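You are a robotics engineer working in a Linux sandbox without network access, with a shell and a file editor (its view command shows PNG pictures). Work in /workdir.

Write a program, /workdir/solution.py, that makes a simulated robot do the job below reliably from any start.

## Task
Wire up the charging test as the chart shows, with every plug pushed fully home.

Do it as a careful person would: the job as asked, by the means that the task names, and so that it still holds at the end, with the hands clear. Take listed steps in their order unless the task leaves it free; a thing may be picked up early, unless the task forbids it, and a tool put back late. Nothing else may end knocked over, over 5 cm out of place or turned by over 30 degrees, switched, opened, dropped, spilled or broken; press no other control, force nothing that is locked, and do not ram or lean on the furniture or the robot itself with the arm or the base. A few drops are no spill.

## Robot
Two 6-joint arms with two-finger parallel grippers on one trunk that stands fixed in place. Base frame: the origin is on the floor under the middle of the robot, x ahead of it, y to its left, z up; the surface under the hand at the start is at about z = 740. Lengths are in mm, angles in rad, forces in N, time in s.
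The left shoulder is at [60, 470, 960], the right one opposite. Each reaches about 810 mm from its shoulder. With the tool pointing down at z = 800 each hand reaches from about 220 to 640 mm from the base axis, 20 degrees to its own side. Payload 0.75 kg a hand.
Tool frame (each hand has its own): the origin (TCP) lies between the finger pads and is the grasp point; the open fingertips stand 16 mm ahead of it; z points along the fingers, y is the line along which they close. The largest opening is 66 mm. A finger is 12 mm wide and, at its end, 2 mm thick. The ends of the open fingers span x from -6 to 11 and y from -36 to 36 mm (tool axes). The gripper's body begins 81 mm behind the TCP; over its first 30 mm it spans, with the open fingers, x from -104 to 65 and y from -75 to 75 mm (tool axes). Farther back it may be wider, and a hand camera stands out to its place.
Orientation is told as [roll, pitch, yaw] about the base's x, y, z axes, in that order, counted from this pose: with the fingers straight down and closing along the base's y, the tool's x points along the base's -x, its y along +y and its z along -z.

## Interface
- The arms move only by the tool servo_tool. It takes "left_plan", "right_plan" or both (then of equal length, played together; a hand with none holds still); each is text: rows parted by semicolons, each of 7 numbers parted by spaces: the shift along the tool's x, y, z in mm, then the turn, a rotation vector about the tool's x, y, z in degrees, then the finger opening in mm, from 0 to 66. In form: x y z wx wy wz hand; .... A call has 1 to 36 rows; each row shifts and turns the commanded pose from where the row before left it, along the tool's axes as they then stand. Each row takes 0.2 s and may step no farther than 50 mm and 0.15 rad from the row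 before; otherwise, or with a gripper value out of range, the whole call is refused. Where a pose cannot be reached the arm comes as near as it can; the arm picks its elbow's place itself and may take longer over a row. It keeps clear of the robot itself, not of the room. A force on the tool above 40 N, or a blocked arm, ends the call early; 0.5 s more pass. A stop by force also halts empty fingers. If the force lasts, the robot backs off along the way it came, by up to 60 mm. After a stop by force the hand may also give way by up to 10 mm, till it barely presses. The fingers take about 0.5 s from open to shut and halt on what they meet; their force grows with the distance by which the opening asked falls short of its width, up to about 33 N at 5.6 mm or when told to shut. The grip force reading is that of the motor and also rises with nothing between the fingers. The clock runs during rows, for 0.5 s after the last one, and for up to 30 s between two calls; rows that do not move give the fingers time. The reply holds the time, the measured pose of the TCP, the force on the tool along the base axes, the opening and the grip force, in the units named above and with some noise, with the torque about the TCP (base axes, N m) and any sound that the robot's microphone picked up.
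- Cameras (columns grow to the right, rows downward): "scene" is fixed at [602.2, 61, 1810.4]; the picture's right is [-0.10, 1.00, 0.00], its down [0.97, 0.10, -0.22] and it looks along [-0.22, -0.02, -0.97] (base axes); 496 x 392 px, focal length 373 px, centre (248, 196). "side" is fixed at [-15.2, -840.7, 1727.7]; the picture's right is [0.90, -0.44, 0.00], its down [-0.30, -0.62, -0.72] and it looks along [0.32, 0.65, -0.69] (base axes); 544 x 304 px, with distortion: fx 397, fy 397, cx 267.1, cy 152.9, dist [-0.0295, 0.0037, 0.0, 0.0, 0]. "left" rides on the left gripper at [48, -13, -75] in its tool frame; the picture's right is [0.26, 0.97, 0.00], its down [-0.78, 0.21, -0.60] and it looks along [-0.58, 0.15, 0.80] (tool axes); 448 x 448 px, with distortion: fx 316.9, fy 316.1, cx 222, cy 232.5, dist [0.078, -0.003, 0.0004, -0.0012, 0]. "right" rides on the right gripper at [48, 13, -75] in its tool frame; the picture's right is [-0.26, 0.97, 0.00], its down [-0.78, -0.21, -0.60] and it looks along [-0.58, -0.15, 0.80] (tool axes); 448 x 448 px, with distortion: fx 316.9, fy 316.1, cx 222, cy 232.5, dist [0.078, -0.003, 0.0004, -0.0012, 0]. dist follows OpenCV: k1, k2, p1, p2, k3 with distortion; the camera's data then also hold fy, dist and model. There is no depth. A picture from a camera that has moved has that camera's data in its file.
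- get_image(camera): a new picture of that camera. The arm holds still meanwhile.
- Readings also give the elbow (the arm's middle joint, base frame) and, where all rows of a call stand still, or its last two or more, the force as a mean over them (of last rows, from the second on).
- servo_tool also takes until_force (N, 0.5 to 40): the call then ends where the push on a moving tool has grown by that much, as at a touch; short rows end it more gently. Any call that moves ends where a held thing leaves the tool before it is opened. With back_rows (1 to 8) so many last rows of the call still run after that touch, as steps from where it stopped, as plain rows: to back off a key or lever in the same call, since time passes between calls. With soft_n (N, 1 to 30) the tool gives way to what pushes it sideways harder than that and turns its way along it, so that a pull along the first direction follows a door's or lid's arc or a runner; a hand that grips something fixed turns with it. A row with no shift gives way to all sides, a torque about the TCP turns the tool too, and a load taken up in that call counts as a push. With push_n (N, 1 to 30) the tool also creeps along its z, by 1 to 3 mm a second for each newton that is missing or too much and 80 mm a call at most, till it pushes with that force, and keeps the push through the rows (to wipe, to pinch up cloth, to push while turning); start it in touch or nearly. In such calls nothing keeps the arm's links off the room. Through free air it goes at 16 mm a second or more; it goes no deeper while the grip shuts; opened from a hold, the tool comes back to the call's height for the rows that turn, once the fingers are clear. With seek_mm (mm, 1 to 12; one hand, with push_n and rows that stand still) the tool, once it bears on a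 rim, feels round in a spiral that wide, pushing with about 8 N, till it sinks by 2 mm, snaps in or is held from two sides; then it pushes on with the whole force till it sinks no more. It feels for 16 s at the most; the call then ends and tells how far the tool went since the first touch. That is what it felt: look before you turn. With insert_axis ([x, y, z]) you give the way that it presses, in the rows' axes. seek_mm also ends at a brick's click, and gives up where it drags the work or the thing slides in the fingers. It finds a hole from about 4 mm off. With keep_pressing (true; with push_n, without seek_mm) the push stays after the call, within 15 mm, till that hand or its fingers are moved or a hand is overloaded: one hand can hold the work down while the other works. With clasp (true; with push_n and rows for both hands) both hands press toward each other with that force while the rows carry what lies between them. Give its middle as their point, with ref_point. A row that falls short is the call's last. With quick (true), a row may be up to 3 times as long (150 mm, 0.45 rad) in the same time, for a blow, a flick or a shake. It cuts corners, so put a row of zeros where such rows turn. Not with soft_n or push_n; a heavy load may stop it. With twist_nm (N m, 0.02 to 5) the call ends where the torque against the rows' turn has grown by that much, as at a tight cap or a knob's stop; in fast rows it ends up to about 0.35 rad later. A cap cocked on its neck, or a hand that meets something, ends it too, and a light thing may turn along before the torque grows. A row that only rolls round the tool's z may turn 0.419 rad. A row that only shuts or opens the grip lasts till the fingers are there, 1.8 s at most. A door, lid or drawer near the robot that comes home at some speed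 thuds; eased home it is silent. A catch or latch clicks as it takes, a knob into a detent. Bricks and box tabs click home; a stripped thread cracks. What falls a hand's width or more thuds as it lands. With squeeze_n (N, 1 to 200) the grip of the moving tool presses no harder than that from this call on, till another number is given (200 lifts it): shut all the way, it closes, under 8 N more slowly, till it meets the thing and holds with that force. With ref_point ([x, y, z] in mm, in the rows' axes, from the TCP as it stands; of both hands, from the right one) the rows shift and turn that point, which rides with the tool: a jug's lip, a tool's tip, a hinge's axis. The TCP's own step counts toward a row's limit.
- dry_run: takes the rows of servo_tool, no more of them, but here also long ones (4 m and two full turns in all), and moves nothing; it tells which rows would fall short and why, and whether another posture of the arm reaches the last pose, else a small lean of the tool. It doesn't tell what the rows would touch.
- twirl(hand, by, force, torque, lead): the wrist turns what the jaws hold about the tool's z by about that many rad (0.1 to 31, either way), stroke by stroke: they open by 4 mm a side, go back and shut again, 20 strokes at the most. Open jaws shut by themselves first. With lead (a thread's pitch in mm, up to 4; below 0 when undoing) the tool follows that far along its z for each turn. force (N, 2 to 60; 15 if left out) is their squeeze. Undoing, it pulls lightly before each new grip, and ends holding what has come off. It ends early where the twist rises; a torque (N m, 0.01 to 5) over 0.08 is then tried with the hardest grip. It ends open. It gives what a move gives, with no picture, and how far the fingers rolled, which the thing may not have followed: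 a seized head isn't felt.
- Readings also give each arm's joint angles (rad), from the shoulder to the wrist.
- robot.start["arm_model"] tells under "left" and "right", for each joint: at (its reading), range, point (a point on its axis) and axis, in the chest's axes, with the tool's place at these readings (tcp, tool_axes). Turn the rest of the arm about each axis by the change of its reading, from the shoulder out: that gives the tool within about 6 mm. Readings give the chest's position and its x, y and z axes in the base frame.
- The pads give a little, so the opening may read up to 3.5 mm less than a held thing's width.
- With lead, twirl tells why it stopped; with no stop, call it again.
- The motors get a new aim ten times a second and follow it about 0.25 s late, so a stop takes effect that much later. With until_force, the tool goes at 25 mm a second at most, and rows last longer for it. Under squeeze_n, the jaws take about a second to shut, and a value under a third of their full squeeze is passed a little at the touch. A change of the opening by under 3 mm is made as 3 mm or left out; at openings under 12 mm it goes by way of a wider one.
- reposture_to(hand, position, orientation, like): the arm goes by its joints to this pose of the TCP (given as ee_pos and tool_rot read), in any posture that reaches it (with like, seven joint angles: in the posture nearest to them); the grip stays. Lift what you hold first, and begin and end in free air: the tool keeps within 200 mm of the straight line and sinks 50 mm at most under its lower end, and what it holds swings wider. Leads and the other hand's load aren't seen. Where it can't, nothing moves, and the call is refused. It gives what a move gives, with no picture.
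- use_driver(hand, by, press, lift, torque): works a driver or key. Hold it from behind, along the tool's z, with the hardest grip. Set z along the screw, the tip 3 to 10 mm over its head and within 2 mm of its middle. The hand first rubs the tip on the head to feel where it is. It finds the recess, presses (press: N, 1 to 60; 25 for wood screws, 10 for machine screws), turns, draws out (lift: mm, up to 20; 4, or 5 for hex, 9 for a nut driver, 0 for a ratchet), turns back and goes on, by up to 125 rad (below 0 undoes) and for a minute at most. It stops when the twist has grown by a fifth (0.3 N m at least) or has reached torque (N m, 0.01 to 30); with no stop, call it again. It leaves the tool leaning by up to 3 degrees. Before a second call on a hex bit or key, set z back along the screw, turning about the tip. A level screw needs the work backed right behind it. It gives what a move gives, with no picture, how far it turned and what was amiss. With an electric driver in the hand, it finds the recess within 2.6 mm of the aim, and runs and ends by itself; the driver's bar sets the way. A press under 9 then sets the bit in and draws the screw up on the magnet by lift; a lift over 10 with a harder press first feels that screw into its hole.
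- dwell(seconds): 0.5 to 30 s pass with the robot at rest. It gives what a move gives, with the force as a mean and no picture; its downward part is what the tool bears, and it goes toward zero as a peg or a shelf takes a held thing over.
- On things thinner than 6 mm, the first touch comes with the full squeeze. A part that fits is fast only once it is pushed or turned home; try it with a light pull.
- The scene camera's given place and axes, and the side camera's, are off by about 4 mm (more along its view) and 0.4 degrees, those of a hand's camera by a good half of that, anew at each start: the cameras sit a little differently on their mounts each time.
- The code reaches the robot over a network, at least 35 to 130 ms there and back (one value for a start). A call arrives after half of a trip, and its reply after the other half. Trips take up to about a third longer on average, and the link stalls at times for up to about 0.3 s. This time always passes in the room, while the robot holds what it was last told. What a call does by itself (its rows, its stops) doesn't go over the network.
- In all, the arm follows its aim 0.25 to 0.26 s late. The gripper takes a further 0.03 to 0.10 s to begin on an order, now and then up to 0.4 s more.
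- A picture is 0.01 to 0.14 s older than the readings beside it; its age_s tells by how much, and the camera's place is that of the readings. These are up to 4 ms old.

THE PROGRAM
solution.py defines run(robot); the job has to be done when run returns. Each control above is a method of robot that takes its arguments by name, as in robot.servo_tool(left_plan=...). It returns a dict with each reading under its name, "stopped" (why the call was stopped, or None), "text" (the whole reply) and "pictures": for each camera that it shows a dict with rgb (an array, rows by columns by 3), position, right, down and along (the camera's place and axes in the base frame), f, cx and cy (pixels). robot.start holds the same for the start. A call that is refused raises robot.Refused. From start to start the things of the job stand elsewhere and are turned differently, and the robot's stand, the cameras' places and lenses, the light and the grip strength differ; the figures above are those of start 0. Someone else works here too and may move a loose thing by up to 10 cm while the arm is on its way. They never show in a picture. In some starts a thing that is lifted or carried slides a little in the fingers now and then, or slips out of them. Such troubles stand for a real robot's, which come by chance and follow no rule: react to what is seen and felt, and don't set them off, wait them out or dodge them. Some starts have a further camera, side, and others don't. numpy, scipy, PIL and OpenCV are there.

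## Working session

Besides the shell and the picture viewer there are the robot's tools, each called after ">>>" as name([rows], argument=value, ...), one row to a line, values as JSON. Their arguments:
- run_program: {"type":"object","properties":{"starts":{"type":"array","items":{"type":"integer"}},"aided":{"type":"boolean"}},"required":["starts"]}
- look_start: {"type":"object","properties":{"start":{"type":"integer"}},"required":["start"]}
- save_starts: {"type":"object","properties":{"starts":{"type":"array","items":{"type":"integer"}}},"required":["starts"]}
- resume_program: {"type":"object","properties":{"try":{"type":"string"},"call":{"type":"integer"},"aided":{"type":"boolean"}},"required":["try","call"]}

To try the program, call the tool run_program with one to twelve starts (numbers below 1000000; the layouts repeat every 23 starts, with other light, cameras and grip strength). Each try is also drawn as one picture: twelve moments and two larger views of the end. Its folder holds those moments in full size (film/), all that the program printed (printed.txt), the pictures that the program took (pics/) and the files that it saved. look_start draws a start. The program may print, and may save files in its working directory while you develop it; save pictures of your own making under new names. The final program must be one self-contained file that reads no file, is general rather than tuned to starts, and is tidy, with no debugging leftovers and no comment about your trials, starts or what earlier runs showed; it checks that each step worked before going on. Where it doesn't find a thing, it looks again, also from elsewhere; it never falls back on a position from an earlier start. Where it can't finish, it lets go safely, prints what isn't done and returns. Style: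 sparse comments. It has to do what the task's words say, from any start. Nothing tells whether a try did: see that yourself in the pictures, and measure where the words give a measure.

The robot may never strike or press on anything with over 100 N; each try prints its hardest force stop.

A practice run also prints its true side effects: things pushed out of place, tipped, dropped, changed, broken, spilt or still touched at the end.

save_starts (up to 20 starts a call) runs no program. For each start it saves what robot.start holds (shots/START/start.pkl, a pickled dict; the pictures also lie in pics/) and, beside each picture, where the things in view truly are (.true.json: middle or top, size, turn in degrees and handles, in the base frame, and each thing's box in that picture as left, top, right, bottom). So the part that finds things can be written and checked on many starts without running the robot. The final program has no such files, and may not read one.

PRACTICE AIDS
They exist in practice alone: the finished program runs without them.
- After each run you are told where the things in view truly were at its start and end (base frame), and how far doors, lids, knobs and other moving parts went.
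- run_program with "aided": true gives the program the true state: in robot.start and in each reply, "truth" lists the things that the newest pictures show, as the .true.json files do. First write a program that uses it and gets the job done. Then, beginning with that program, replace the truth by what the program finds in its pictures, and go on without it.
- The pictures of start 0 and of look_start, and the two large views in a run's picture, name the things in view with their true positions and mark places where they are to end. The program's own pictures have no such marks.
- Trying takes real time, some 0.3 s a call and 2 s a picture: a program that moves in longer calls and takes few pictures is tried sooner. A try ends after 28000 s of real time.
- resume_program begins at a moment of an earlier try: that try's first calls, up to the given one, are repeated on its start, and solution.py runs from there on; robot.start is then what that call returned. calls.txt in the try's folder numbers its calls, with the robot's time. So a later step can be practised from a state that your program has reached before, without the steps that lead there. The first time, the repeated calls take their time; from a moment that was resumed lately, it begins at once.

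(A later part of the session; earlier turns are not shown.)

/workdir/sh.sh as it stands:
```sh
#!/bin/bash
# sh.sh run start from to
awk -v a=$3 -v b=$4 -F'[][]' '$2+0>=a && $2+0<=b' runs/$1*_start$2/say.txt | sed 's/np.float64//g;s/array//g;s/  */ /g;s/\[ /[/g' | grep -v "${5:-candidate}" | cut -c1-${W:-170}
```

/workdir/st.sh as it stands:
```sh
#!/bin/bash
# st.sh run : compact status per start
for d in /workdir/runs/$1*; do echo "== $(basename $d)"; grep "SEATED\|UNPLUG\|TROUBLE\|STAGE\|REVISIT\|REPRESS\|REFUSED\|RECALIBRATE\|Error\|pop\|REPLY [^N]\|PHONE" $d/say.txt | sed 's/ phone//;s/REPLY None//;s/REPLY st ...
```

```bash
cd /workdir && ./st.sh 031 && cat q28.py && W=200 ./sh.sh 031 34 0 360 "candidate\|touch\|lined\|  gap\|mount\|option\|  hand"
```

```text
== 031_start13
[13] RECALIBRATE right [86] +HUB IN [120] +SUPPLY OUT [164] +YELLOW [198] +METER OUT [226] TROUBLE the fingers did not come down around the plug [277] +HUB 3 [286] STAGE [354] +METER IN [387] TROUBLE the fingers did not come down around the plug [433] +RED [475] +HUB 2 [503] TROUBLE the fingers did not come down around the plug [532] TROUBLE the fingers did not come down around the plug [565] TROUBLE the fingers did not come down around the plug [615] +HUB 1 [621] STAGE [707] +GREEN 
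taps 13
== 031_start20
[66] +HUB IN [102] +SUPPLY OUT [147] +METER OUT [180] +YELLOW [230] +METER IN [271] +HUB 3 [313] +GREEN [345] +HUB 1 [391] +HUB 2 [426] +RED 
taps 11
== 031_start23
[13] PHONE 3 [67] +HUB IN [115] +SUPPLY OUT [163] +METER OUT [204] +YELLOW [252] +HUB 3 [290] +METER IN [337] +HUB 1 [373] +GREEN [425] +RED [459] +HUB 2 
taps 12
== 031_start26
[69] +HUB IN [120] +SUPPLY OUT [176] +METER OUT [209] +YELLOW [252] +HUB 3 [296] +METER IN [342] +HUB 1 [377] +GREEN [425] +HUB 2 [464] +RED 
taps 13
== 031_start31
[13] PHONE 3 [67] PHONE 3 [67] +METER OUT [103] +YELLOW [149] STOP [150] STOP [153] TROUBLE the plug is not in HUB IN [201] +SUPPLY OUT [317] STOP [318] STOP [367] TROUBLE the plug does not go in [420] +HUB IN [476] +HUB 3 [514] +METER IN [527] PHONE 1 [540] STOP [542] TROUBLE the fingers did not shut on the plug alone [589] +HUB 1 [627] +GREEN [645] REFUSED 2 [682] +RED [688] REFUSED 2 [716] +HUB 2 
taps 24
== 031_start34
[67] +HUB IN [107] +SUPPLY OUT [132] STOP [163] +METER OUT [195] +YELLOW [228]  ['heard: pop, pop'] [228] TROUBLE another plug was pulled out [252] REVISIT HUB IN [255] TROUBLE the plug is not in HUB IN [274] REVISIT SUPPLY OUT [277] TROUBLE the plug is not in SUPPLY OUT [334] STOP [345] STOP [359] +HUB 3 [396] +METER IN [443] +HUB 1 [489] +GREEN [545] +RED [578] +HUB 2 [597] STAGE [645] TROUBLE the fingers did not shut on the plug alone [674] TROUBLE the fingers did not shut on the plug alone [708] TROUBLE the fingers did not shut on the plug alone [737] TROUBLE the fingers did not shut on the plug alone [785] +HUB IN [793] TROUBLE no plug was found that can be taken 
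taps 17
== 031_start42
[65] +HUB IN [97] +SUPPLY OUT [152] +HUB 3 [197] +METER IN [252] +YELLOW [289] +METER OUT [335] +HUB 1 [371] +GREEN [419] +RED [425] STAGE [484] +HUB 2 
taps 13
== 031_start59
[61] +HUB IN [96] +SUPPLY OUT [140] +YELLOW [172] +METER OUT [198] TROUBLE the fingers did not come down around the plug [251] +HUB 3 [263] STAGE [274] TROUBLE the plug cannot be made out in the fingers [325] +METER IN [352] TROUBLE the fingers did not come down around the plug [370] TROUBLE the plug does not lie where it was seen [401] TROUBLE the fingers did not come down around the plug [477] +HUB 1 [524] +GREEN [552] TROUBLE the fingers did not come down around the plug [579] TROUBLE the fingers did not come down around the plug [602] STAGE [605] TROUBLE the plug does not lie where it was seen 
taps 11
import pickle,sys,numpy as np
import solution as S
np.set_printoptions(linewidth=200,precision=2,suppress=True)
run,a,b=sys.argv[1].split(':')
L=pickle.load(open('runs/%s/log.pkl'%run,'rb'))
lk={h:S.Linkage(L[0]['arm_model'][h],np.array(L[0]['chest position'])) for h in S.HANDS}
for i in range(int(a),int(b)+1):
    r=L[i]
    if r['tool'] not in('servo_tool','reposture_to'): print(i,r['tool']); continue
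    h=r['args'].get('hand') or ('left' if 'left_plan' in r['args'] else 'right')
    aim,q,_=r['aim'][h]
    P=lk[h].forward(aim)
    body=S.placed(S.BODY,lk[h].forward(q))
    print(i,r['tool'][:5],h[0],'aim',P[0].round(1),'at',np.array(r[h+'_ee_pos']),'dq',(aim-q).round(3),'q',q,'F',r[h+'_contact_force'],'bodyx %.0f z %.0f'%(body[:,0].min(),body[:,2].min()), [l for l in r['text'].split('\n') if not l.startswith(('left','right','chest','clock','taken','stops so'))] or '')
[0] row 0.6693525314331055 [484. -56. 740. 0.]
[10] calibrated left [487.71 -51.47 740.01 -0.01 0.06 -0.13 0. -0.02 -0.16 0. 0.22 -0.34 -0. ] [0.71 -0.11 0.16 -0.94 -1.46 1.53]
[20] calibrated right [489.28 -49.42 739.83 -0. 0.08 -0.14 0. -0. -0.18 0. 0.14 -0.11 0. ] [-0.78 -0.07 0.23 1.71 -0.57 -1.8 ]
[20] stations 1650 [('right', ([-100, -320, 240])), ('left', ([-100, 120, 240])), ('right', ([-160, -40, 240])), ('left', ([-100, 360, 240])), ('right', ([-220, -400, 240])), ('left', ([-160, 280, 240
[37] lead (([-72., -132.]), -15, 0.97) (([-98., -233.]), -15, 0.99) cost 5 margin 67
[37] lead (([-90., 231.]), 34, 0.98) (([-29., 146.]), 33, 0.99) cost 5 margin 26
[37] lead (([-92., 177.]), 6, 0.97) (([-81., 73.]), 5, 0.98) cost 6 margin 26
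[37] lead (([-167., 51.]), 33, 0.97) (([-107., -34.]), 33, 0.99) cost 6 margin 69
[37] lead (([-129., -279.]), -23, 0.98) (([-169., -375.]), -23, 0.84) cost 9 margin 66
[37] plan [(2.3, -131, 'HUB IN'), (2.4, 51, 'HUB 3'), (2.8, -279, 'METER OUT'), (3.8, 176, 'HUB 3')]
[37] ===== HUB IN [-21. -39.9 36. ] 0.0 cost 0.2 (([-132. , -146.65, 5.5 ]), -44) [([-75. , -232.7, 355. ]), ([-77. , -174.9, 355. ]), ([-52. , -39.9, 40. ])]
[37] pick right round [-71.94 -131.83 5.39] -15 (40, 0, -2, 7, 0) mess 0.0 cost 0.0 out [0. 0. 0.] [1.04 0.35 1.93 -0.95 0.89 1.94]
[40] above 0.95 True [1.16 -0.29 0.11 -0.83 -0.12 -0.13]
[46] at miss 1.5 share 0.98 [-0.73 0.4 -0.07 0.24 0.1 0.27] [1.51 -0.4 0.2 0.1 0.06 -0.2 ] [-2.6 -4.4 3.5]
[47] width 10.0 11.0
[48] hand 0.89 [-0.14 -0.18 -0.31 -0.11 0.08 -0.19] w 10.0
[54] hand 1.00 [-0.41 0.28 -1.04 0.14 2.73 0.07] w 10.0
[59] tap aim [0. -0.98 0.4 ]
[60] press 10 [2.25 -2.32 -0.7 ] [-10.6 -3.7 1.1]
[61] press 15 [4.62 -0.23 -0. ] [-13.7 1. -1. ]
[62] press 19 [6.95 -0.16 0.07] [-15.6 0.9 -0.4]
[63] REPLY None ['heard: snap']
[63] press 23 [11.2 -0.2 0.27] [-20.5 -0.6 -0.9]
[67] gap HUB IN 0.91 0.85 out -1.1 skew 2 [0.3 0.16]
[67] SEATED HUB IN
[74] gap HUB IN 1.00 0.95 out -0.3 skew 1 [0.13 0.04]
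[74] lead ('HUB IN', 0, 1.0) (([-138., -141.]), -39, 0.76) cost -49 margin 124
[74] ===== SUPPLY OUT [-21. -119.85 36. ] 0.0 cost 0.0 None [([-137.82, -140.93, 150. ]), ([-52. , -119.85, 150. ])]
[74] pick right round [-137.82 -140.93 5.49] -39 (40, 0, -2, 7, 0) mess 0.0 cost 0.0 out [0. 0. 0.] [1.18 0.43 1.79 -0.74 1.26 2.23]
[77] above 0.87 True [1.4 -1.58 -0.1 -0.69 0.64 0.2 ]
[85] at miss 0.5 share 0.85 [0.45 -0.57 -0.11 -0.14 0.19 0.19] [0.01 0.11 0.51 0.01 -0.16 0.25] [-1. -1.4 2.3]
[86] width 10.0 11.0
[87] hand 1.00 [-0.16 -0.17 0.06 0.02 -0.02 -0.33] w 10.0
[87] absorb right n 65 blur 1.4 share 0.57
[92] hand 0.93 [0.01 0.04 -0.01 -0.04 0.03 0.03] w 10.0
[99] tap aim [0. -0.97 0.4 ]
[100] press 10 [6.22 -0.3 -0.58] [-10.4 -2.4 1.2]
[101] press 15 [10.86 -0.72 0.91] [-13.6 -3.1 0.8]
[102] press 19 [13.12 -0.55 1.14] [-17.4 0.9 -1.3]
[103] REPLY None ['heard: snap']
[103] press 23 [15.23 -0.18 0.86] [-25.3 -1.4 1. ]
[107] gap SUPPLY OUT 0.72 0.56 out -2.0 skew 2 [0.49 0.13]
[107] SEATED SUPPLY OUT
[124] gap HUB IN 1.00 0.95 out -0.2 skew 1 [0.11 0.04]
[124] gap SUPPLY OUT 1.00 0.87 out -0.4 skew 1 [-0.18 0.04]
[124] lead (([-92., 177.]), 6, 0.98) (([-81., 73.]), 5, 0.97) cost -2 margin 77
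[124] lead (([-90., 230.]), 34, 0.98) (([-29., 146.]), 33, 0.99) cost -3 margin 78
[124] lead (([-129., -279.]), -23, 0.97) (([-169., -375.]), -23, 0.85) cost 1 margin 74
[124] lead (([-168., 50.]), 35, 0.8) (([-107., -34.]), 33, 0.9) cost 13 margin 62
[124] plan [(1.5, -279, 'METER OUT'), (1.5, 50, 'HUB 3'), (2.4, 176, 'HUB 3'), (3.1, 230, 'HUB 3')]
[124] ===== METER OUT [-21. -237.85 36. ] 0.0 cost 0.2 (([-159. , -344.6, 4. ]), -56) [([-114.33, -375.2 , 355. ]), ([-107. , -372.85, 355. ]), ([-52. , -237.85, 40. ])]
[124] pick right wide [-129.36 -279.43 4.13] -23 (40, 0, -2, 7, 0) mess 0.0 cost 0.0 out [0. 0. 0.] [0.96 0.02 2.43 -1.06 0.83 2.17]
[127] above 1.00 True [1.71 -0.17 -0.2 -0.12 0.28 -0.71]
[131] at miss 0.8 share 0.98 [-0.75 0.32 0.62 0.49 -0.16 0.28] [0.22 0.14 0.79 0.08 -0.1 -0.01] [-6.1 -1.8 11.4]
[132] REPLY stopped in row 1 (right hand): the force on the tool passed its limit at 40 N (the readings are from after the stop); the commanded pose is now the measured one ['stopped in row 1 (right h
[132] width 15.9 17.0
[133] hand 1.00 [-0.17 0.13 0.03 0.28 0.04 0.26] w 15.9
[133] absorb right n 40 blur 1.5 share 0.10
[139] hand 1.00 [-0.29 0.22 -0.78 0.05 -4.75 -0.18] w 15.9
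[141] hand 0.96 [0.04 -0.05 -0.14 0.02 -0.1 0.13] w 15.9
[145] tap aim [0. -0.8 0.4]
[146] press 10 [0.66 -1.5 -2.84] [-18. -2.2 7. ]
[147] press 15 [0.86 -1.56 -2.85] [-26. -4.1 7.8]
[148] press 19 [0.84 -1.51 -3. ] [-27.2 -2.1 6.3]
[151] hand 1.00 [0.1 -0.04 -0.03 0.02 -0.98 -0.08] w 15.9
[155] tap aim [-0.46 0.14 1.3 ]
[156] press 10 [2.8 -0.49 0.43] [-12.9 -1. 0.8]
[157] press 15 [5.57 -0.16 0.15] [-15.7 0.2 1.5]
[158] press 19 [8.12 -0.2 0.53] [-15.7 0.3 -2.1]
[159] REPLY None ['heard: snap']
[159] press 23 [10.15 -0.5 0.18] [-26.2 -0.9 4.9]
[163] gap METER OUT 0.98 1.00 out -1.4 skew 2 [0.83 0.94]
[163] SEATED METER OUT
[169] gap METER OUT 0.81 0.90 out 0.7 skew 0 [0. 0.11]
[169] lead ('METER OUT', 0, 1.0) (([-170., -359.]), -64, 0.83) cost -45 margin 120
[169] ===== YELLOW phone [-19.48 -318.21 35.8 ] 0.0 cost 0.0 None [([-170.31, -359.36, 150. ]), ([-50.48, -318.21, 150. ])]
[169] pick right narrow [-170.31 -359.36 3.77] -64 (40, 0, -2, 7, 0) mess 0.0 cost 0.0 out [0. 0. 0.] [0.86 0.09 2.34 2.4 -1.13 -0.7 ]
[172] above 1.00 True [0.71 -1.38 -0.23 -0.11 -0.53 -0.61]
[176] at miss 1.5 share 0.93 [0.63 -0.02 0.45 -0.13 -0.12 1.25] [0.78 -0.4 1.12 -0.29 -0.04 0.14] [-3.9 -1.8 10.5]
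[177] width 11.8 13.0
[178] hand 1.00 [0.07 0.32 0.58 -0.66 0.42 0.19] w 11.8
[183] hand 1.00 [-0.03 -0.12 0.14 0.03 -0.38 -0.42] w 11.8
[183] absorb right n 177 blur 1.7 share 0.63
[185] hand 1.00 [-0.01 0.04 0.02 0.01 -0.18 -0.02] w 11.8
[185] absorb right n 162 blur 1.3 share 0.68
[188] tap aim [0. -0.5 0.4]
[189] press 10 [3.66 -0.29 0.07] [-15.8 -1.9 2.5]
[190] press 15 [5.13 0.07 0.24] [-20.1 -0.5 1.3]
[191] REPLY None ['heard: snap']
[191] press 19 [9.01 -0.31 1.99] [-21. -0.5 1.4]
[195] gap YELLOW phone 1.00 0.82 out -1.0 skew 0 [0.3 0.04]
[195] SEATED YELLOW phone
[214] gap HUB IN 1.00 0.95 out -0.2 skew 1 [0.08 0.03]
[214] gap METER OUT 0.79 0.90 out 0.6 skew 0 [-0.09 0.09]
[214] gap SUPPLY OUT 0.98 0.88 out -0.4 skew 1 [-0.02 0.04]
[214] gap YELLOW phone 0.98 0.81 out -0.4 skew 1 [0.1 0.04]
[214] lead (([-92., 177.]), 7, 0.98) (([-81., 73.]), 4, 0.98) cost -2 margin 77
[214] lead (([-89., 231.]), 34, 0.98) (([-29., 146.]), 33, 0.99) cost -3 margin 78
[214] lead (([-167., 51.]), 35, 0.75) (([-107., -34.]), 33, 0.91) cost 14 margin 61
[214] plan [(1.4, 51, 'HUB 3'), (2.3, 176, 'HUB 3'), (3.0, 230, 'HUB 3'), (4.4, 176, 'HUB 1')]
[214] ===== METER IN [-19.5 -197.8 36. ] 0.0 cost 3.2 (([-211.5, -171.8, 4.5]), 92) [([-111.81, 51.49, 355. ]), ([-165.5, -157.8, 355. ]), ([-50.5, -197.8, 40. ])]
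[214] pick right narrow [-106.92 -33.51 3.87] 33 (40, 0, -2, 7, 0) mess 0.2 cost 2.0 out [-27.26 -6.4 2. ] [1.03 0.26 2.07 -1.1 0.33 1.43]
[217] above 0.92 True [1.39 1.19 -0.03 -0.56 -0.54 0.3 ]
[224] at miss 1.7 share 0.89 [-0.37 -0.01 0.72 0.17 -0.11 0.41] [0.94 -0.01 1.27 -0.02 -0.39 -0.08] [-2. -1.9 3.6]
[225] width 11.8 13.0
[226] hand 0.75 [-0.17 0.08 0.4 -0.03 -0.25 -0.16] w 11.8
[226] rolled 0.84 [-0.14 -0.02 0.11 1.31 -1.13 -0.06]
[228] REPLY None ['heard: pop, pop']
[228] TROUBLE another plug was pulled out
[233] stations 1707 [('left', ([-100, 160, 200])), ('right', ([-100, -320, 200])), ('left', ([-220, 320, 200])), ('right', ([-100, -160, 200])), ('left', ([-220, 80, 200])), ('right', ([-220, -320, 20
[252] gap HUB IN 0.33 0.00 out 0.8 skew 7 [0.34 0.13]
[252] gap HUB IN 0.37 0.00 out 1.4 skew 7 [1.07 0.1 ]
[252] gap HUB IN 0.31 0.00 out 0.0 skew 12 [-2.13 1.12]
[252] REVISIT HUB IN
[255] gap HUB IN 0.44 0.00 out 4.0 skew 2 [-1.91 0.04]
[255] TROUBLE the plug is not in HUB IN
[255] stations 1588 [('left', ([-100, 200, 275])), ('right', ([-220, -160, 275])), ('left', ([-160, 360, 275])), ('right', ([-100, -120, 275])), ('right', ([-220, -360, 275])), ('right', ([-100, -40, 
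[274] gap HUB IN 0.36 0.00 out 0.7 skew 8 [1.36 0.05]
[274] gap HUB IN 0.33 0.00 out 0.5 skew 11 [1.62 0.1 ]
[274] gap HUB IN 0.38 0.00 out 0.5 skew 1 [-0.49 -0.09]
[274] gap METER OUT 0.81 0.95 out 0.5 skew 0 [0.5 0.03]
[274] gap SUPPLY OUT 0.59 0.00 out 0.8 skew 2 [-0.34 0.03]
[274] gap SUPPLY OUT 0.50 0.00 out 0.5 skew 8 [-0.53 0. ]
[274] gap SUPPLY OUT 0.46 0.07 out 1.4 skew 12 [3.33 0.22]
[274] REVISIT SUPPLY OUT
[277] gap SUPPLY OUT 0.41 0.00 out 3.3 skew 7 [-1.18 0.51]
[277] TROUBLE the plug is not in SUPPLY OUT
[294] gap HUB IN 0.37 0.00 out 0.6 skew 1 [0.28 0.07]
[294] gap HUB IN 0.35 0.05 out 1.1 skew 0 [0.64 -0.01]
[294] gap HUB IN 0.33 0.00 out 0.3 skew 1 [-2.9 1.23]
[294] gap METER OUT 0.81 0.89 out 0.7 skew 1 [-0.24 0.07]
[294] gap SUPPLY OUT 0.24 0.00 out 6.9 skew 12 [4.79 0.4 ]
[294] gap SUPPLY OUT 0.48 0.04 out 1.1 skew 8 [-1.4 0.3]
[294] gap SUPPLY OUT 0.36 0.00 out 0.4 skew 5 [0.51 0.25]
[294] gap YELLOW phone 1.00 0.82 out -0.5 skew 0 [0.07 0.03]
[294] lead (([-111., 31.]), -50, 0.97) (([-269., 45.]), -56, 0.57) cost 71 margin 4
[294] lead (([-92., 177.]), 6, 0.98) (([-81., 73.]), 6, 0.95) cost -0 margin 73
[294] lead (([-90., 231.]), 34, 0.98) (([-29., 146.]), 33, 0.99) cost 25 margin 50
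[294] lead (([-187., 63.]), -35, 0.74) (([-124., 55.]), 16, 0.75) cost 20 margin 55
[294] plan [(2.6, 176, 'HUB 3'), (2.7, 63, 'HUB 3'), (3.2, 30, 'HUB IN'), (3.3, 230, 'HUB 3')]
[294] ===== HUB 3 [-21. 0.05 36. ] 0.0 cost 4.8 (([-159. , -51.45, 4. ]), -56) [([-93.08, 54.79, 377.5 ]), ([-125.08, -87.78, 377.5 ]), ([-52. , 0.05, 40. ])]
[294] pick left wide [-92.37 176.81 4.09] 6 (40, 0, -2, 7, 0) mess 0.0 cost 3.7 out [0. 0. 0.] [1.11 0.38 1.87 -0.91 0.88 1.82]
[296] above 1.00 True [1.16 0.36 -0.53 -1.61 0.14 -0.03]
[302] at miss 1.2 share 1.00 [-0.27 0.13 0.25 -0.15 -0.31 -0.22] [0.89 0.12 0.81 -0.18 0.05 0.21] [0.5 1.1 3.8]
[303] width 15.9 17.0
[304] hand 1.00 [-0.35 0.21 1.06 0.11 -0.46 1.11] w 15.9
[310] hand 1.00 [-0.09 -0.01 -0.01 0.2 -0.09 -0.04] w 15.9
[312] hand 1.00 [-0.02 -0.08 -0. 0.11 -0.02 -0.02] w 15.9
[317] tap aim [0. 0.5 0.4]
[318] press 10 [1.68 -6.16 -1.24] [-9. -2.3 -1.3]
[319] press 15 [1.81 -6.5 -1.34] [-21.1 7.7 4.4]
[320] press 19 [1.97 -7.06 -1.58] [-20.6 -2.2 3.1]
[323] hand 1.00 [-0.09 0.09 -0.19 0.03 1.96 -0.23] w 15.9
[327] tap aim [0.67 1.71 -0.41]
[328] press 10 [1.66 -3.5 1.54] [-12. 1. 1.4]
[329] press 15 [1.79 -3.78 1.51] [-24.9 15.1 1.9]
[330] press 19 [1.81 -4.01 1.52] [-24.5 7. 2. ]
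[331] rock 0.06 [2.22 -4.07 1.12] [-28. 15.6 -0.7] [3.53 -0.1 -0.19]
[332] rock 0.12 [2.2 -3.99 1.1 ] [-25.8 14.3 0.1] [4.76 -0.34 -0.09]
[333] rock -0.06 [2.02 -3.95 0.46] [-9.7 -15.8 -6.7] [-4.81 -0.36 -0.74]
[334] REPLY stopped in row 1 (left hand): the arm was blocked; the commanded pose is now the measured one ['stopped in row 1 (left hand): the arm was blocked; the commanded pose is now the measured on
[334] rock -0.12 [1.42 -3.63 3.66] [-5.6 10.4 2.4] [-5.2 -0.52 -0.52]
[336] hand 1.00 [-0.01 0.05 -0.04 0.04 0.24 -0.22] w 15.9
[341] tap aim [0.55 2.49 -0.53]
[342] press 10 [1.96 -2.26 -1.22] [-12.8 0.2 3.2]
[343] press 15 [2.03 -3. -1.74] [-22.6 10.7 5.2]
[344] press 19 [2.56 -3.44 -3.18] [-32.1 20.1 6.8]
[345] REPLY stopped in row 3 (left hand): the arm was blocked; the commanded pose is now the measured one ['stopped in row 3 (left hand): the arm was blocked; the commanded pose is now the measured on
[345] press 23 [2.44 -3.89 -4.67] [1.8 -4.7 -0.4]
[347] hand 0.92 [-0.3 -0.05 -0.23 -0.08 -4.37 0.02] w 15.9
[352] tap aim [0.89 3.02 -2.32]
[353] press 10 [3.41 -1.15 -0.58] [-13.7 5.4 2.6]
[354] press 15 [7.09 -0.25 -0.71] [-17. 4.7 -0.2]
[355] REPLY None ['heard: snap']
[355] press 19 [11.56 -0.17 -0.48] [-18.8 -1.3 0.5]
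[359] gap HUB 3 1.00 1.00 out -0.9 skew 1 [-0.56 0.58]
[359] SEATED HUB 3
```

```bash
cd /workdir && cat sv.py pv.py && ls runs/031_start34 | head -100 | tr '\n' ' ' && python3 sv.py 031_start34:37:260
```

```text
from pv import *
fs=[]
for spec in sys.argv[1:]:
    p=spec.split(':');fs+=files(p[0],p[1],int(p[2]),int(p[3]),['survey'])
ims=[]
for f in fs:
    im=cv2.imread(f)[10:350,90:1030];ims.append(cv2.resize(im,None,fx=.55,fy=.55,interpolation=cv2.INTER_AREA))
mont(ims,'v/a.jpg',3,labels=[f.split('_start')[-1].replace('_survey.jpg','').replace('/s_',' ') for f in fs])
from tools import *
import sys
def files(run,s,a,b,kinds=None):
    f=sorted(glob.glob(f'/workdir/runs/{run}*_start{s}/s_*.jpg'))
    return [x for x in f if a<=int(x.split('s_')[-1][:4])<=b and (not kinds or any(k in x for k in kinds))]
def tile(f,w=400,h=330):
    im=cv2.imread(f)
    if 'survey' not in f: im=im[120:880,:]
    k=min(w/im.shape[1],h/im.shape[0]);return cv2.resize(im,None,fx=k,fy=k,interpolation=cv2.INTER_AREA)
def view(fs,cols=4,w=400,h=330): mont([tile(f,w,h) for f in fs],'v/a.jpg',cols,labels=[f.split('_start')[-1] for f in fs])
if __name__=='__main__':
    a=sys.argv[1:];fs=[]
    for spec in a:
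        p=spec.split(':');fs+=files(p[0],p[1],int(p[2]),int(p[3]),p[4].split(',') if len(p)>4 else ['above','_at','hand','after'])
    view(fs,*((2,780,290) if 'survey' in fs[0] else (5,310,270) if len(fs)>12 else ()))
calls.txt film film.png log.pkl pics printed.txt s_0037_survey.jpg s_0040_above.jpg s_0046_at.jpg s_0048_hand.jpg s_0054_hand.jpg s_0067_after.jpg s_0074_survey.jpg s_0077_above.jpg s_0085_at.jpg s_0087_hand.jpg s_0092_hand.jpg s_0107_after.jpg s_0124_survey.jpg s_0127_above.jpg s_0131_at.jpg s_0133_hand.jpg s_0139_hand.jpg s_0141_hand.jpg s_0151_hand.jpg s_0163_after.jpg s_0169_survey.jpg s_0172_above.jpg s_0176_at.jpg s_0178_hand.jpg s_0183_hand.jpg s_0185_hand.jpg s_0195_after.jpg s_0214_survey.jpg s_0217_above.jpg s_0224_at.jpg s_0226_hand.jpg s_0255_after.jpg s_0277_after.jpg s_0294_survey.jpg s_0296_above.jpg s_0302_at.jpg s_0304_hand.jpg s_0310_hand.jpg s_0312_hand.jpg s_0323_hand.jpg s_0336_hand.jpg s_0347_hand.jpg s_0359_after.jpg s_0366_survey.jpg s_0368_above.jpg s_0375_at.jpg s_0377_hand.jpg s_0382_hand.jpg s_0384_hand.jpg s_0396_after.jpg s_0413_survey.jpg s_0415_above.jpg s_0421_at.jpg s_0423_hand.jpg s_0429_hand.jpg s_0431_hand.jpg s_0443_after.jpg s_0450_survey.jpg s_0453_above.jpg s_0459_at.jpg s_0461_hand.jpg s_0466_hand.jpg s_0468_hand.jpg s_0478_hand.jpg s_0489_after.jpg s_0506_survey.jpg s_0510_above.jpg s_0515_at.jpg s_0517_hand.jpg s_0523_hand.jpg s_0525_hand.jpg s_0534_hand.jpg s_0545_after.jpg s_0551_survey.jpg s_0554_above.jpg s_0558_at.jpg s_0560_hand.jpg s_0565_hand.jpg s_0567_hand.jpg s_0578_after.jpg s_0597_survey.jpg s_0599_above.jpg s_0605_at.jpg s_0607_hand.jpg s_0634_survey.jpg s_0637_above.jpg s_0642_at.jpg s_0664_survey.jpg s_0667_above.jpg s_0671_at.jpg s_0693_survey.jpg s_0697_above.jpg s_0705_at.jpg s_0727_survey.jpg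 Traceback (most recent call last):
  File "/workdir/sv.py", line 4, in <module>
    p=spec.split(':');fs+=files(p[0],p[1],int(p[2]),int(p[3]),['survey'])
                                                        ~^^^
IndexError: list index out of range
```

View /workdir/v/a.jpg

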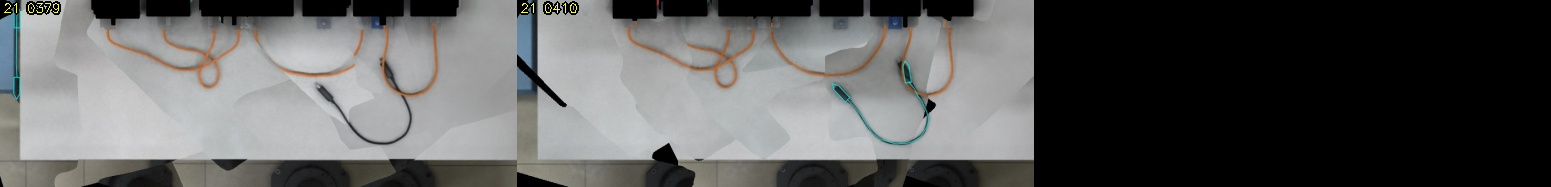

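```bash
cd /workdir && python3 pv.py 031:34:37:300:survey && cp v/a.jpg v/b.jpg && python3 pv.py 031:34:214:256:above,_at,hand,after
```

```text
(no output)
```

View /workdir/v/b.jpg

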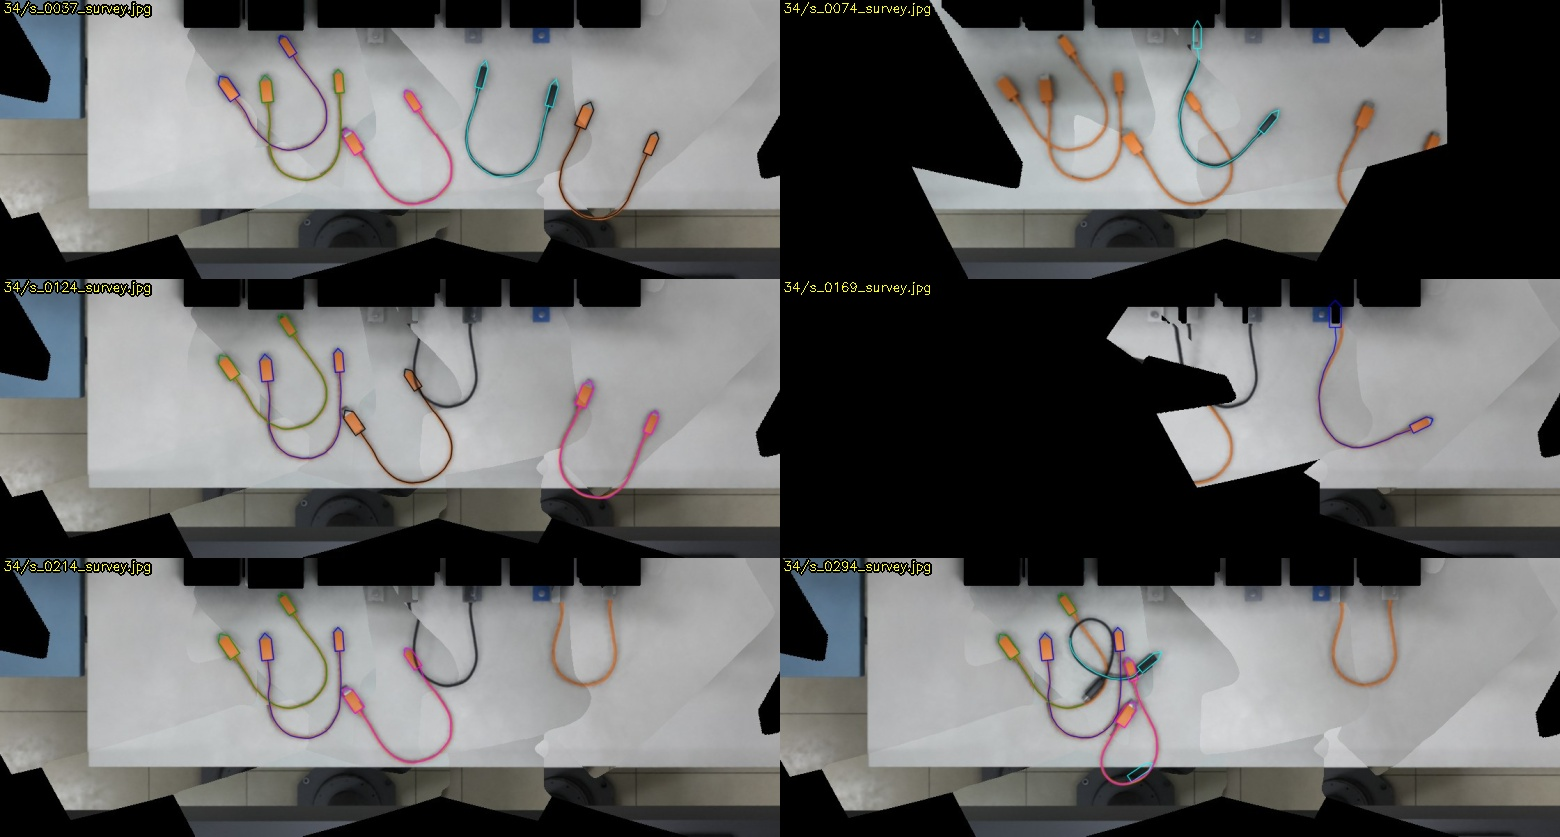

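View /workdir/v/a.jpg

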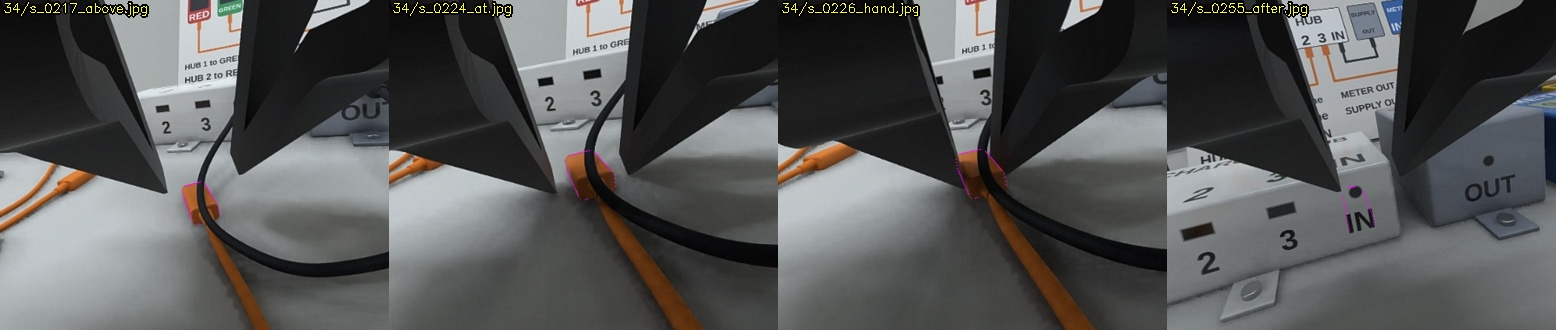

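```bash
cd /workdir && W=200 ./sh.sh 031 34 590 800 "candidate\|touch\|lined\|  gap\|mount\|absorb\|stations"; python3 pv.py 031:34:597:800:survey && cp v/a.jpg v/b.jpg && python3 pv.py 031:34:597:760:above,_at,hand; cat q6.py
```

```text
[597] gap GREEN phone 0.95 0.95 out -0.2 skew 1 [-0.28 0.06]
[597] gap HUB 1 1.00 0.99 out 0.0 skew 2 [0.22 0.12]
[597] gap HUB 2 1.00 0.93 out 0.1 skew 1 [-0.77 0.03]
[597] gap HUB 3 1.00 0.93 out 0.1 skew 1 [-0.32 0.11]
[597] gap HUB IN 0.26 0.00 out 0.4 skew 11 [1.83 0.48]
[597] gap HUB IN 0.35 0.04 out 1.2 skew 7 [0.53 0.01]
[597] gap HUB IN 0.33 0.00 out 0.3 skew 4 [-1.42 0.59]
[597] gap METER IN 0.82 0.94 out 0.5 skew 3 [0.96 0.01]
[597] gap METER OUT 0.74 0.89 out 0.6 skew 1 [-0.43 0.01]
[597] gap RED phone 1.00 0.93 out -0.5 skew 1 [-0.59 0.01]
[597] gap SUPPLY OUT 0.24 0.00 out 7.0 skew 12 [4.86 0.45]
[597] gap SUPPLY OUT 0.48 0.03 out 1.1 skew 9 [-1. 0.21]
[597] gap SUPPLY OUT 0.34 0.00 out 0.5 skew 6 [0.49 0.24]
[597] gap YELLOW phone 1.00 0.81 out -0.5 skew 0 [0. 0.04]
[597] single round [-89. 60.] 0.98
[597] plan [(1.7, 59, 'HUB IN')]
[597] option direct HUB IN [-89.48 59.65 5.55] None
[597] option staged HUB IN [-89.48 59.65 5.55] 22.5
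[597] STAGE HUB IN [-140. -180. 5.55] 0.0 cost 22.5 (([-193. , -286.75, 5.5 ]), -31) [([-117.08, -100.47, 377.5 ]), ([-153.08, -332.83, 377.5 ]), ([-140., -180., 40.])]
[597] pick right round [-89.48 59.65 5.55] -107 (40, 1, -2, 4.5, 0) mess 2.9 cost 13.2 out [-39.16 31.09 2. ] [0.86 0.49 1.69 0.7 0.42 -0.98]
[599] above 0.63 True [1.26 4.05 1.7 2.56 2.06 2.56]
[605] at miss 1.4 share 0.55 [0.66 1.54 0.64 -0.57 0.42 -0.18] [0.52 1.03 -0.81 0.19 -0.22 0.12] [-2.5 -3.2 4. ]
[606] width 10.0 11.0
[607] hand 0.47 [0.19 0.25 1.24 0.41 0.93 -0.52] w 10.0
[607] wide 0.81 [0.7 0.37 5.22 -2. 0.21 -2.2 ]
[634] gap GREEN phone 0.96 0.97 out -0.0 skew 1 [-0.32 0.06]
[634] gap HUB 1 0.98 0.98 out 0.0 skew 2 [0.26 0.12]
[634] gap HUB 2 1.00 0.93 out 0.1 skew 1 [-0.8 0.04]
[634] gap HUB 3 1.00 0.92 out 0.0 skew 1 [-0.23 0.1 ]
[634] gap HUB IN 0.26 0.00 out 0.5 skew 11 [1.95 0.49]
[634] gap HUB IN 0.35 0.14 out 1.1 skew 4 [0.63 0. ]
[634] gap HUB IN 0.31 0.00 out 1.0 skew 12 [-2. 0.48]
[634] gap METER IN 0.84 0.94 out 0.6 skew 3 [1.01 -0.01]
[634] gap METER OUT 0.82 0.91 out 0.6 skew 0 [-0.13 0.08]
[634] gap RED phone 0.98 0.94 out -0.3 skew 0 [-0.64 -0.03]
[634] gap SUPPLY OUT 0.28 0.00 out 9.2 skew 16 [4.5 0.37]
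[634] gap SUPPLY OUT 0.44 0.00 out 9.6 skew 11 [0.51 -0.03]
[634] gap SUPPLY OUT 0.32 0.00 out 0.4 skew 6 [0.5 0.25]
[634] gap YELLOW phone 0.98 0.83 out -0.5 skew 0 [0.13 0.04]
[634] single round [-131. -194.] 0.69
[634] plan [(1.6, -193, 'HUB IN')]
[634] option direct HUB IN [-130.66 -193.71 5.6 ] 3.5
[634] ===== HUB IN [-21. -39.9 36. ] 0.0 cost 3.5 (([-159. , -176.4, 5.5]), -56) [([-85.62, -203.22, 355. ]), ([-107. , -209.9, 355. ]), ([-52. , -39.9, 40. ])]
[634] pick right round [-130.66 -193.71 5.6 ] 44 (15, 0, 1, 7, 0) mess 0.3 cost 3.2 out [0. 0. 0.] [0.64 0.07 2.18 0.03 0.64 -0.14]
[637] above 0.73 True [2.01 2.37 0.41 -0.65 -1.34 5.95]
[642] at miss 2.6 share 0.48 [0.12 0.55 0.72 0.1 -0.02 0.49] [-0.74 -1.29 -2.07 -0.06 0.01 0.04] [2.2 -0.7 1.9]
[643] width 14.1 11.0
[645] TROUBLE the fingers did not shut on the plug alone
[664] gap GREEN phone 0.98 0.97 out -0.3 skew 1 [0.04 0.08]
[664] gap HUB 1 0.98 0.99 out -0.0 skew 1 [0.04 0.19]
[664] gap HUB 2 0.93 0.98 out 0.0 skew 1 [-0.1 0.19]
[664] gap HUB 3 0.95 0.98 out 0.0 skew 1 [0.06 0.14]
[664] gap HUB IN 0.33 0.00 out 0.7 skew 5 [0.46 0.14]
[664] gap HUB IN 0.39 0.00 out 1.6 skew 8 [1.14 0.11]
[664] gap HUB IN 0.27 0.00 out 0.1 skew 11 [-1.98 1.07]
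[664] gap METER IN 0.84 0.95 out 0.3 skew 1 [0.68 0.05]
[664] gap METER OUT 0.74 0.90 out 0.4 skew 1 [-0.44 0.02]
[664] gap RED phone 1.00 0.98 out -0.6 skew 0 [-0.68 0.01]
[664] gap SUPPLY OUT 0.54 0.00 out 1.0 skew 3 [1.24 0.14]
[664] gap SUPPLY OUT 0.43 0.04 out 1.4 skew 6 [1.32 0.12]
[664] gap SUPPLY OUT 0.36 0.00 out 0.5 skew 2 [1.18 0.63]
[664] gap YELLOW phone 1.00 0.84 out -0.5 skew 0 [0.12 0.05]
[664] single round [-132. -193.] 0.67
[664] plan [(2.2, -203, 'HUB IN')]
[664] option direct SUPPLY OUT [-132.08 -193.5 5.59] 8.7
[664] ===== SUPPLY OUT [-21. -119.85 36. ] 0.0 cost 8.7 (([-132. , 16.65, 5.5 ]), 44) [([-100.89, -203.88, 377.5 ]), ([-91. , 50.15, 377.5 ]), ([-52. , -119.85, 40. ])]
[664] pick right round [-132.08 -193.5 5.59] 47 (15, 0, -5, 7, 0) mess 2.9 cost 7.7 out [0. 0. 0.] [0.63 0.05 2.2 0.05 0.64 -0.22]
[667] above 0.76 True [2.22 2.53 0.35 -0.7 -1.7 6.73]
[671] at miss 1.6 share 0.44 [0.15 0.4 0.65 0.12 0.05 0.68] [-0.34 -1.02 -1.07 -0.06 0.33 0.04] [-4.3 -1.8 2.7]
[672] width 14.1 11.0
[674] TROUBLE the fingers did not shut on the plug alone
[693] gap GREEN phone 0.93 0.97 out 0.1 skew 1 [0.26 0.04]
[693] gap HUB 1 0.86 0.93 out 0.3 skew 2 [-0.7 -0.1]
[693] gap HUB 2 0.98 0.91 out 0.1 skew 0 [-0.76 -0.01]
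[693] gap HUB 3 0.93 0.95 out 0.1 skew 1 [-0.54 0.1 ]
[693] gap HUB IN 0.33 0.00 out 0.7 skew 3 [-0.38 -0.01]
[693] gap HUB IN 0.40 0.00 out 0.5 skew 1 [-0.75 -0.13]
[693] gap HUB IN 0.39 0.00 out -6.9 skew 12 [1.22 0.23]
[693] gap METER IN 0.82 0.91 out 0.7 skew 2 [0.99 -0.05]
[693] gap METER OUT 0.79 0.96 out 0.5 skew 0 [0.49 0.02]
[693] gap RED phone 1.00 0.96 out -0.3 skew 1 [-0.45 0.05]
[693] gap SUPPLY OUT 0.59 0.00 out 0.8 skew 2 [-0.35 0.03]
[693] gap SUPPLY OUT 0.50 0.00 out 0.5 skew 8 [-0.59 -0. ]
[693] gap SUPPLY OUT 0.54 0.00 out 13.0 skew 1 [-1.37 -0.01]
[693] gap YELLOW phone 0.96 0.82 out -0.3 skew 0 [0.42 -0.08]
[693] single round [-130. -195.] 0.73
[693] plan [(2.8, -206, 'HUB IN')]
[693] option direct SUPPLY OUT [-130.07 -195.1 5.58] 5.6
[693] ===== SUPPLY OUT [-21. -119.85 36. ] 0.0 cost 5.6 (([-132. , 16.65, 5.5 ]), 44) [([-97.58, -206.38, 377.5 ]), ([-91. , 50.15, 377.5 ]), ([-52. , -119.85, 40. ])]
[693] pick right round [-130.07 -195.1 5.58] 49 (48, 0, -2, 7, 0) mess 0.0 cost 1.6 out [0. 0. 0.] [0.46 -0.08 2.67 -0.92 -0.37 0.61]
[697] above 0.93 True [3.47 5.48 1.65 -3.31 -3.9 3.1 ]
[705] at miss 1.4 share 0.76 [0.38 1.16 0.47 0.01 -0.49 -0.63] [0.23 0.65 1.15 0.08 0.03 0.05] [1.3 -0.2 0.8]
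[706] width 14.1 11.0
[708] TROUBLE the fingers did not shut on the plug alone
[727] gap GREEN phone 0.95 0.96 out -0.1 skew 0 [-0.28 0.06]
[727] gap HUB 1 0.98 0.98 out 0.2 skew 2 [0.2 0.12]
[727] gap HUB 2 1.00 0.92 out 0.1 skew 1 [-0.9 0.02]
[727] gap HUB 3 1.00 0.93 out 0.1 skew 1 [-0.29 0.09]
[727] gap HUB IN 0.37 0.00 out 0.6 skew 4 [0.16 0.05]
[727] gap HUB IN 0.35 0.10 out 1.1 skew 0 [0.66 -0. ]
[727] gap HUB IN 0.38 0.00 out 1.4 skew 9 [-0.21 0.08]
[727] gap METER IN 0.84 0.94 out 0.5 skew 3 [0.97 0.01]
[727] gap METER OUT 0.76 0.89 out 0.5 skew 0 [-0. 0.11]
[727] gap RED phone 1.00 0.95 out -0.4 skew 0 [-0.59 -0. ]
[727] gap SUPPLY OUT 0.22 0.00 out 7.0 skew 13 [4.93 0.45]
[727] gap SUPPLY OUT 0.46 0.00 out 9.7 skew 4 [-3.01 0.69]
[727] gap SUPPLY OUT 0.36 0.00 out 0.4 skew 5 [0.53 0.26]
[727] gap YELLOW phone 1.00 0.83 out -0.6 skew 1 [0.06 0.03]
[727] single round [-130. -194.] 0.71
[727] plan [(3.4, -205, 'HUB IN')]
[727] option direct SUPPLY OUT [-130.05 -194.12 5.59] 13.7
[727] option staged SUPPLY OUT [-130.05 -194.12 5.59] 13.7
[727] ===== SUPPLY OUT [-21. -119.85 36. ] 0.0 cost 13.7 (([-132. , 16.65, 5.5 ]), 44) [([-98.97, -205.12, 377.5 ]), ([-91. , 50.15, 377.5 ]), ([-52. , -119.85, 40. ])]
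[727] pick right round [-130.05 -194.12 5.59] 48 (15, 0, 1, 7, 0) mess 0.1 cost 6.7 out [0. 0. 0.] [0.63 0.07 2.17 0.06 0.65 -0.25]
[730] above 0.73 True [2.04 2.26 0.41 -0.48 -1.49 6.76]
[734] at miss 1.0 share 0.48 [-0.26 0.49 0.56 0.07 -0.04 0.42] [0.76 0.38 -0.59 0.16 0.04 0.06] [-1.8 -2.3 2. ]
[735] width 14.1 11.0
[737] TROUBLE the fingers did not shut on the plug alone
[756] gap GREEN phone 1.00 0.97 out -0.2 skew 0 [-0.12 0.08]
[756] gap HUB 1 0.96 0.99 out 0.0 skew 1 [0.04 0.19]
[756] gap HUB 2 0.98 0.98 out -0.1 skew 1 [-0.09 0.21]
[756] gap HUB 3 0.93 0.98 out 0.1 skew 1 [0.06 0.13]
[756] gap HUB IN 0.29 0.00 out 0.6 skew 5 [0.78 0.24]
[756] gap HUB IN 0.35 0.00 out -0.0 skew 13 [-2.47 1.33]
[756] gap HUB IN 0.50 0.00 out -9.0 skew 4 [1.37 0.03]
[756] gap METER IN 0.80 0.95 out 0.4 skew 3 [1.02 0.01]
[756] gap METER OUT 0.81 0.92 out 0.5 skew 1 [-0.26 0.08]
[756] gap RED phone 1.00 0.98 out -0.6 skew 0 [-0.65 0.01]
[756] gap SUPPLY OUT 0.56 0.00 out 1.0 skew 3 [1.11 0.12]
[756] gap SUPPLY OUT 0.48 0.09 out 1.2 skew 5 [0.64 0.05]
[756] gap SUPPLY OUT 0.34 0.00 out 0.5 skew 4 [1.47 0.81]
[756] gap YELLOW phone 1.00 0.84 out -0.5 skew 0 [0.05 0.07]
[756] lead (([-129., -196.]), 49, 0.68) (([-191., -311.]), -118, 0.59) cost 29 margin 46
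[756] plan [(4.4, -311, 'HUB IN')]
[756] option direct HUB IN [-190.6 -311.31 5.44] 5.1
[756] option direct SUPPLY OUT [-128.94 -196.06 5.63] 5.1
[756] ===== HUB IN [-21. -39.9 36. ] 0.0 cost 5.1 (([-159. , -176.4, 5.5]), -56) [([-75. , -196.06, 355. ]), ([-107. , -209.9, 355. ]), ([-52. , -39.9, 40. ])]
[756] pick right round [-190.6 -311.31 5.44] -118 (40, 0, -2, 7, 0) mess 0.3 cost 1.8 out [0. 0. 0.] [0.69 0.39 1.85 2.86 -1.54 -0.28]
[760] above 0.87 True [-1.14 -1.62 -0.2 -0.7 -0.95 0.04]
[764] at miss 0.5 share 0.83 [-0.39 0.07 -0.24 -0.02 0.21 -0.04] [-0.18 -0.38 0.08 -0.04 0.26 0.1 ] [-3.6 -1.9 2.5]
[765] width 10.0 11.0
[766] hand 1.00 [-0.51 0.24 0.32 0.07 0.2 -0.65] w 10.0
[772] hand 1.00 [0.02 0.41 -0.02 -0.06 -0.44 -0.35] w 10.0
[778] tap aim [0. -0.97 0.4 ]
[779] press 10 [5.91 0.23 -0.46] [-11.9 -3.3 -0.5]
[780] press 15 [8.47 -0.09 -0.7 ] [-14.8 -2.3 -0.5]
[781] REPLY None ['heard: snap']
[781] press 19 [13.1 -0.49 0.08] [-18.4 -1.5 -2.6]
[785] gap HUB IN 0.87 0.87 out -0.8 skew 2 [0.28 0.27]
[785] SEATED HUB IN
[793] gap HUB 3 0.90 0.97 out -0.0 skew 2 [-0.32 0.12]
[793] gap HUB IN 1.00 0.96 out -0.1 skew 2 [0.22 0.06]
[793] gap METER IN 0.79 0.96 out 0.2 skew 3 [1.06 0.01]
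[793] gap SUPPLY OUT 0.57 0.00 out 1.0 skew 3 [1.3 0.14]
[793] gap SUPPLY OUT 0.46 0.05 out 1.3 skew 5 [1.15 0.07]
[793] gap SUPPLY OUT 0.35 0.00 out 1.7 skew 12 [-0.88 0.13]
[793] single round HUB IN 1.0
[793] TROUBLE no plug was found that can be taken
from off import *
import sys
ims=[]
for spec in sys.argv[1:]:
    run,*calls=spec.split(':');R=Rep(run)
    for i in map(int,calls):
        quiet();job=job_at(R,i);t0=time.time()
        S.log=lambda *a,**k:print('   ',*a) if not str(a[0]).startswith(('   cand','  lead')) else None
        print(run,i,sorted(job.cell.seated))
        if os.environ.get('F'):
            for l in S.CHART: job.failures[l]=int(os.environ['F'])
        try:
            m=job.choose();way=m.way;plug=way.grasp.plug
            print('    PICK',m.socket,m.home,'%.1f'%m.cost,way.arm.name,plug.kind,plug.pose[0],way.grasp.how,'mess %.1f cost %.1f'%(way.grasp.mess,way.cost),'out',way.out[0]-plug.pose[0],'goal',way.goal[0],round(S.heading(way.goal[1]),1),m.landing and (m.landing.plug.pose[0],round(np.degrees(S.heading(m.landing.plug.pose[1])))),[p[0].round() for p in m.via])
            im=job.survey.im.copy();f=lambda P:((np.array(P)[:,:2]-S.Layer.CORNER)[:,::-1]).astype(np.int32)
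            cv2.polylines(im,[f([plug.pose[0],*[p[0] for p in m.via],way.goal[0]])],False,(0,0,255),1)
            if m.landing: mark(im,m.landing.plug)
            im=np.ascontiguousarray(im[::-1,::-1][10:350,90:1030]);im=cv2.resize(im,None,fx=.8,fy=.8,interpolation=cv2.INTER_AREA);cv2.putText(im,'%s %d'%(run[-7:],i),(3,16),0,.55,(0,0,255),2);ims.append(im)
        except S.Trouble as t: print('    TROUBLE',t)
        print('    time %.1f'%(time.time()-t0))
if ims: sheet(ims,2,'v/a.jpg')
```

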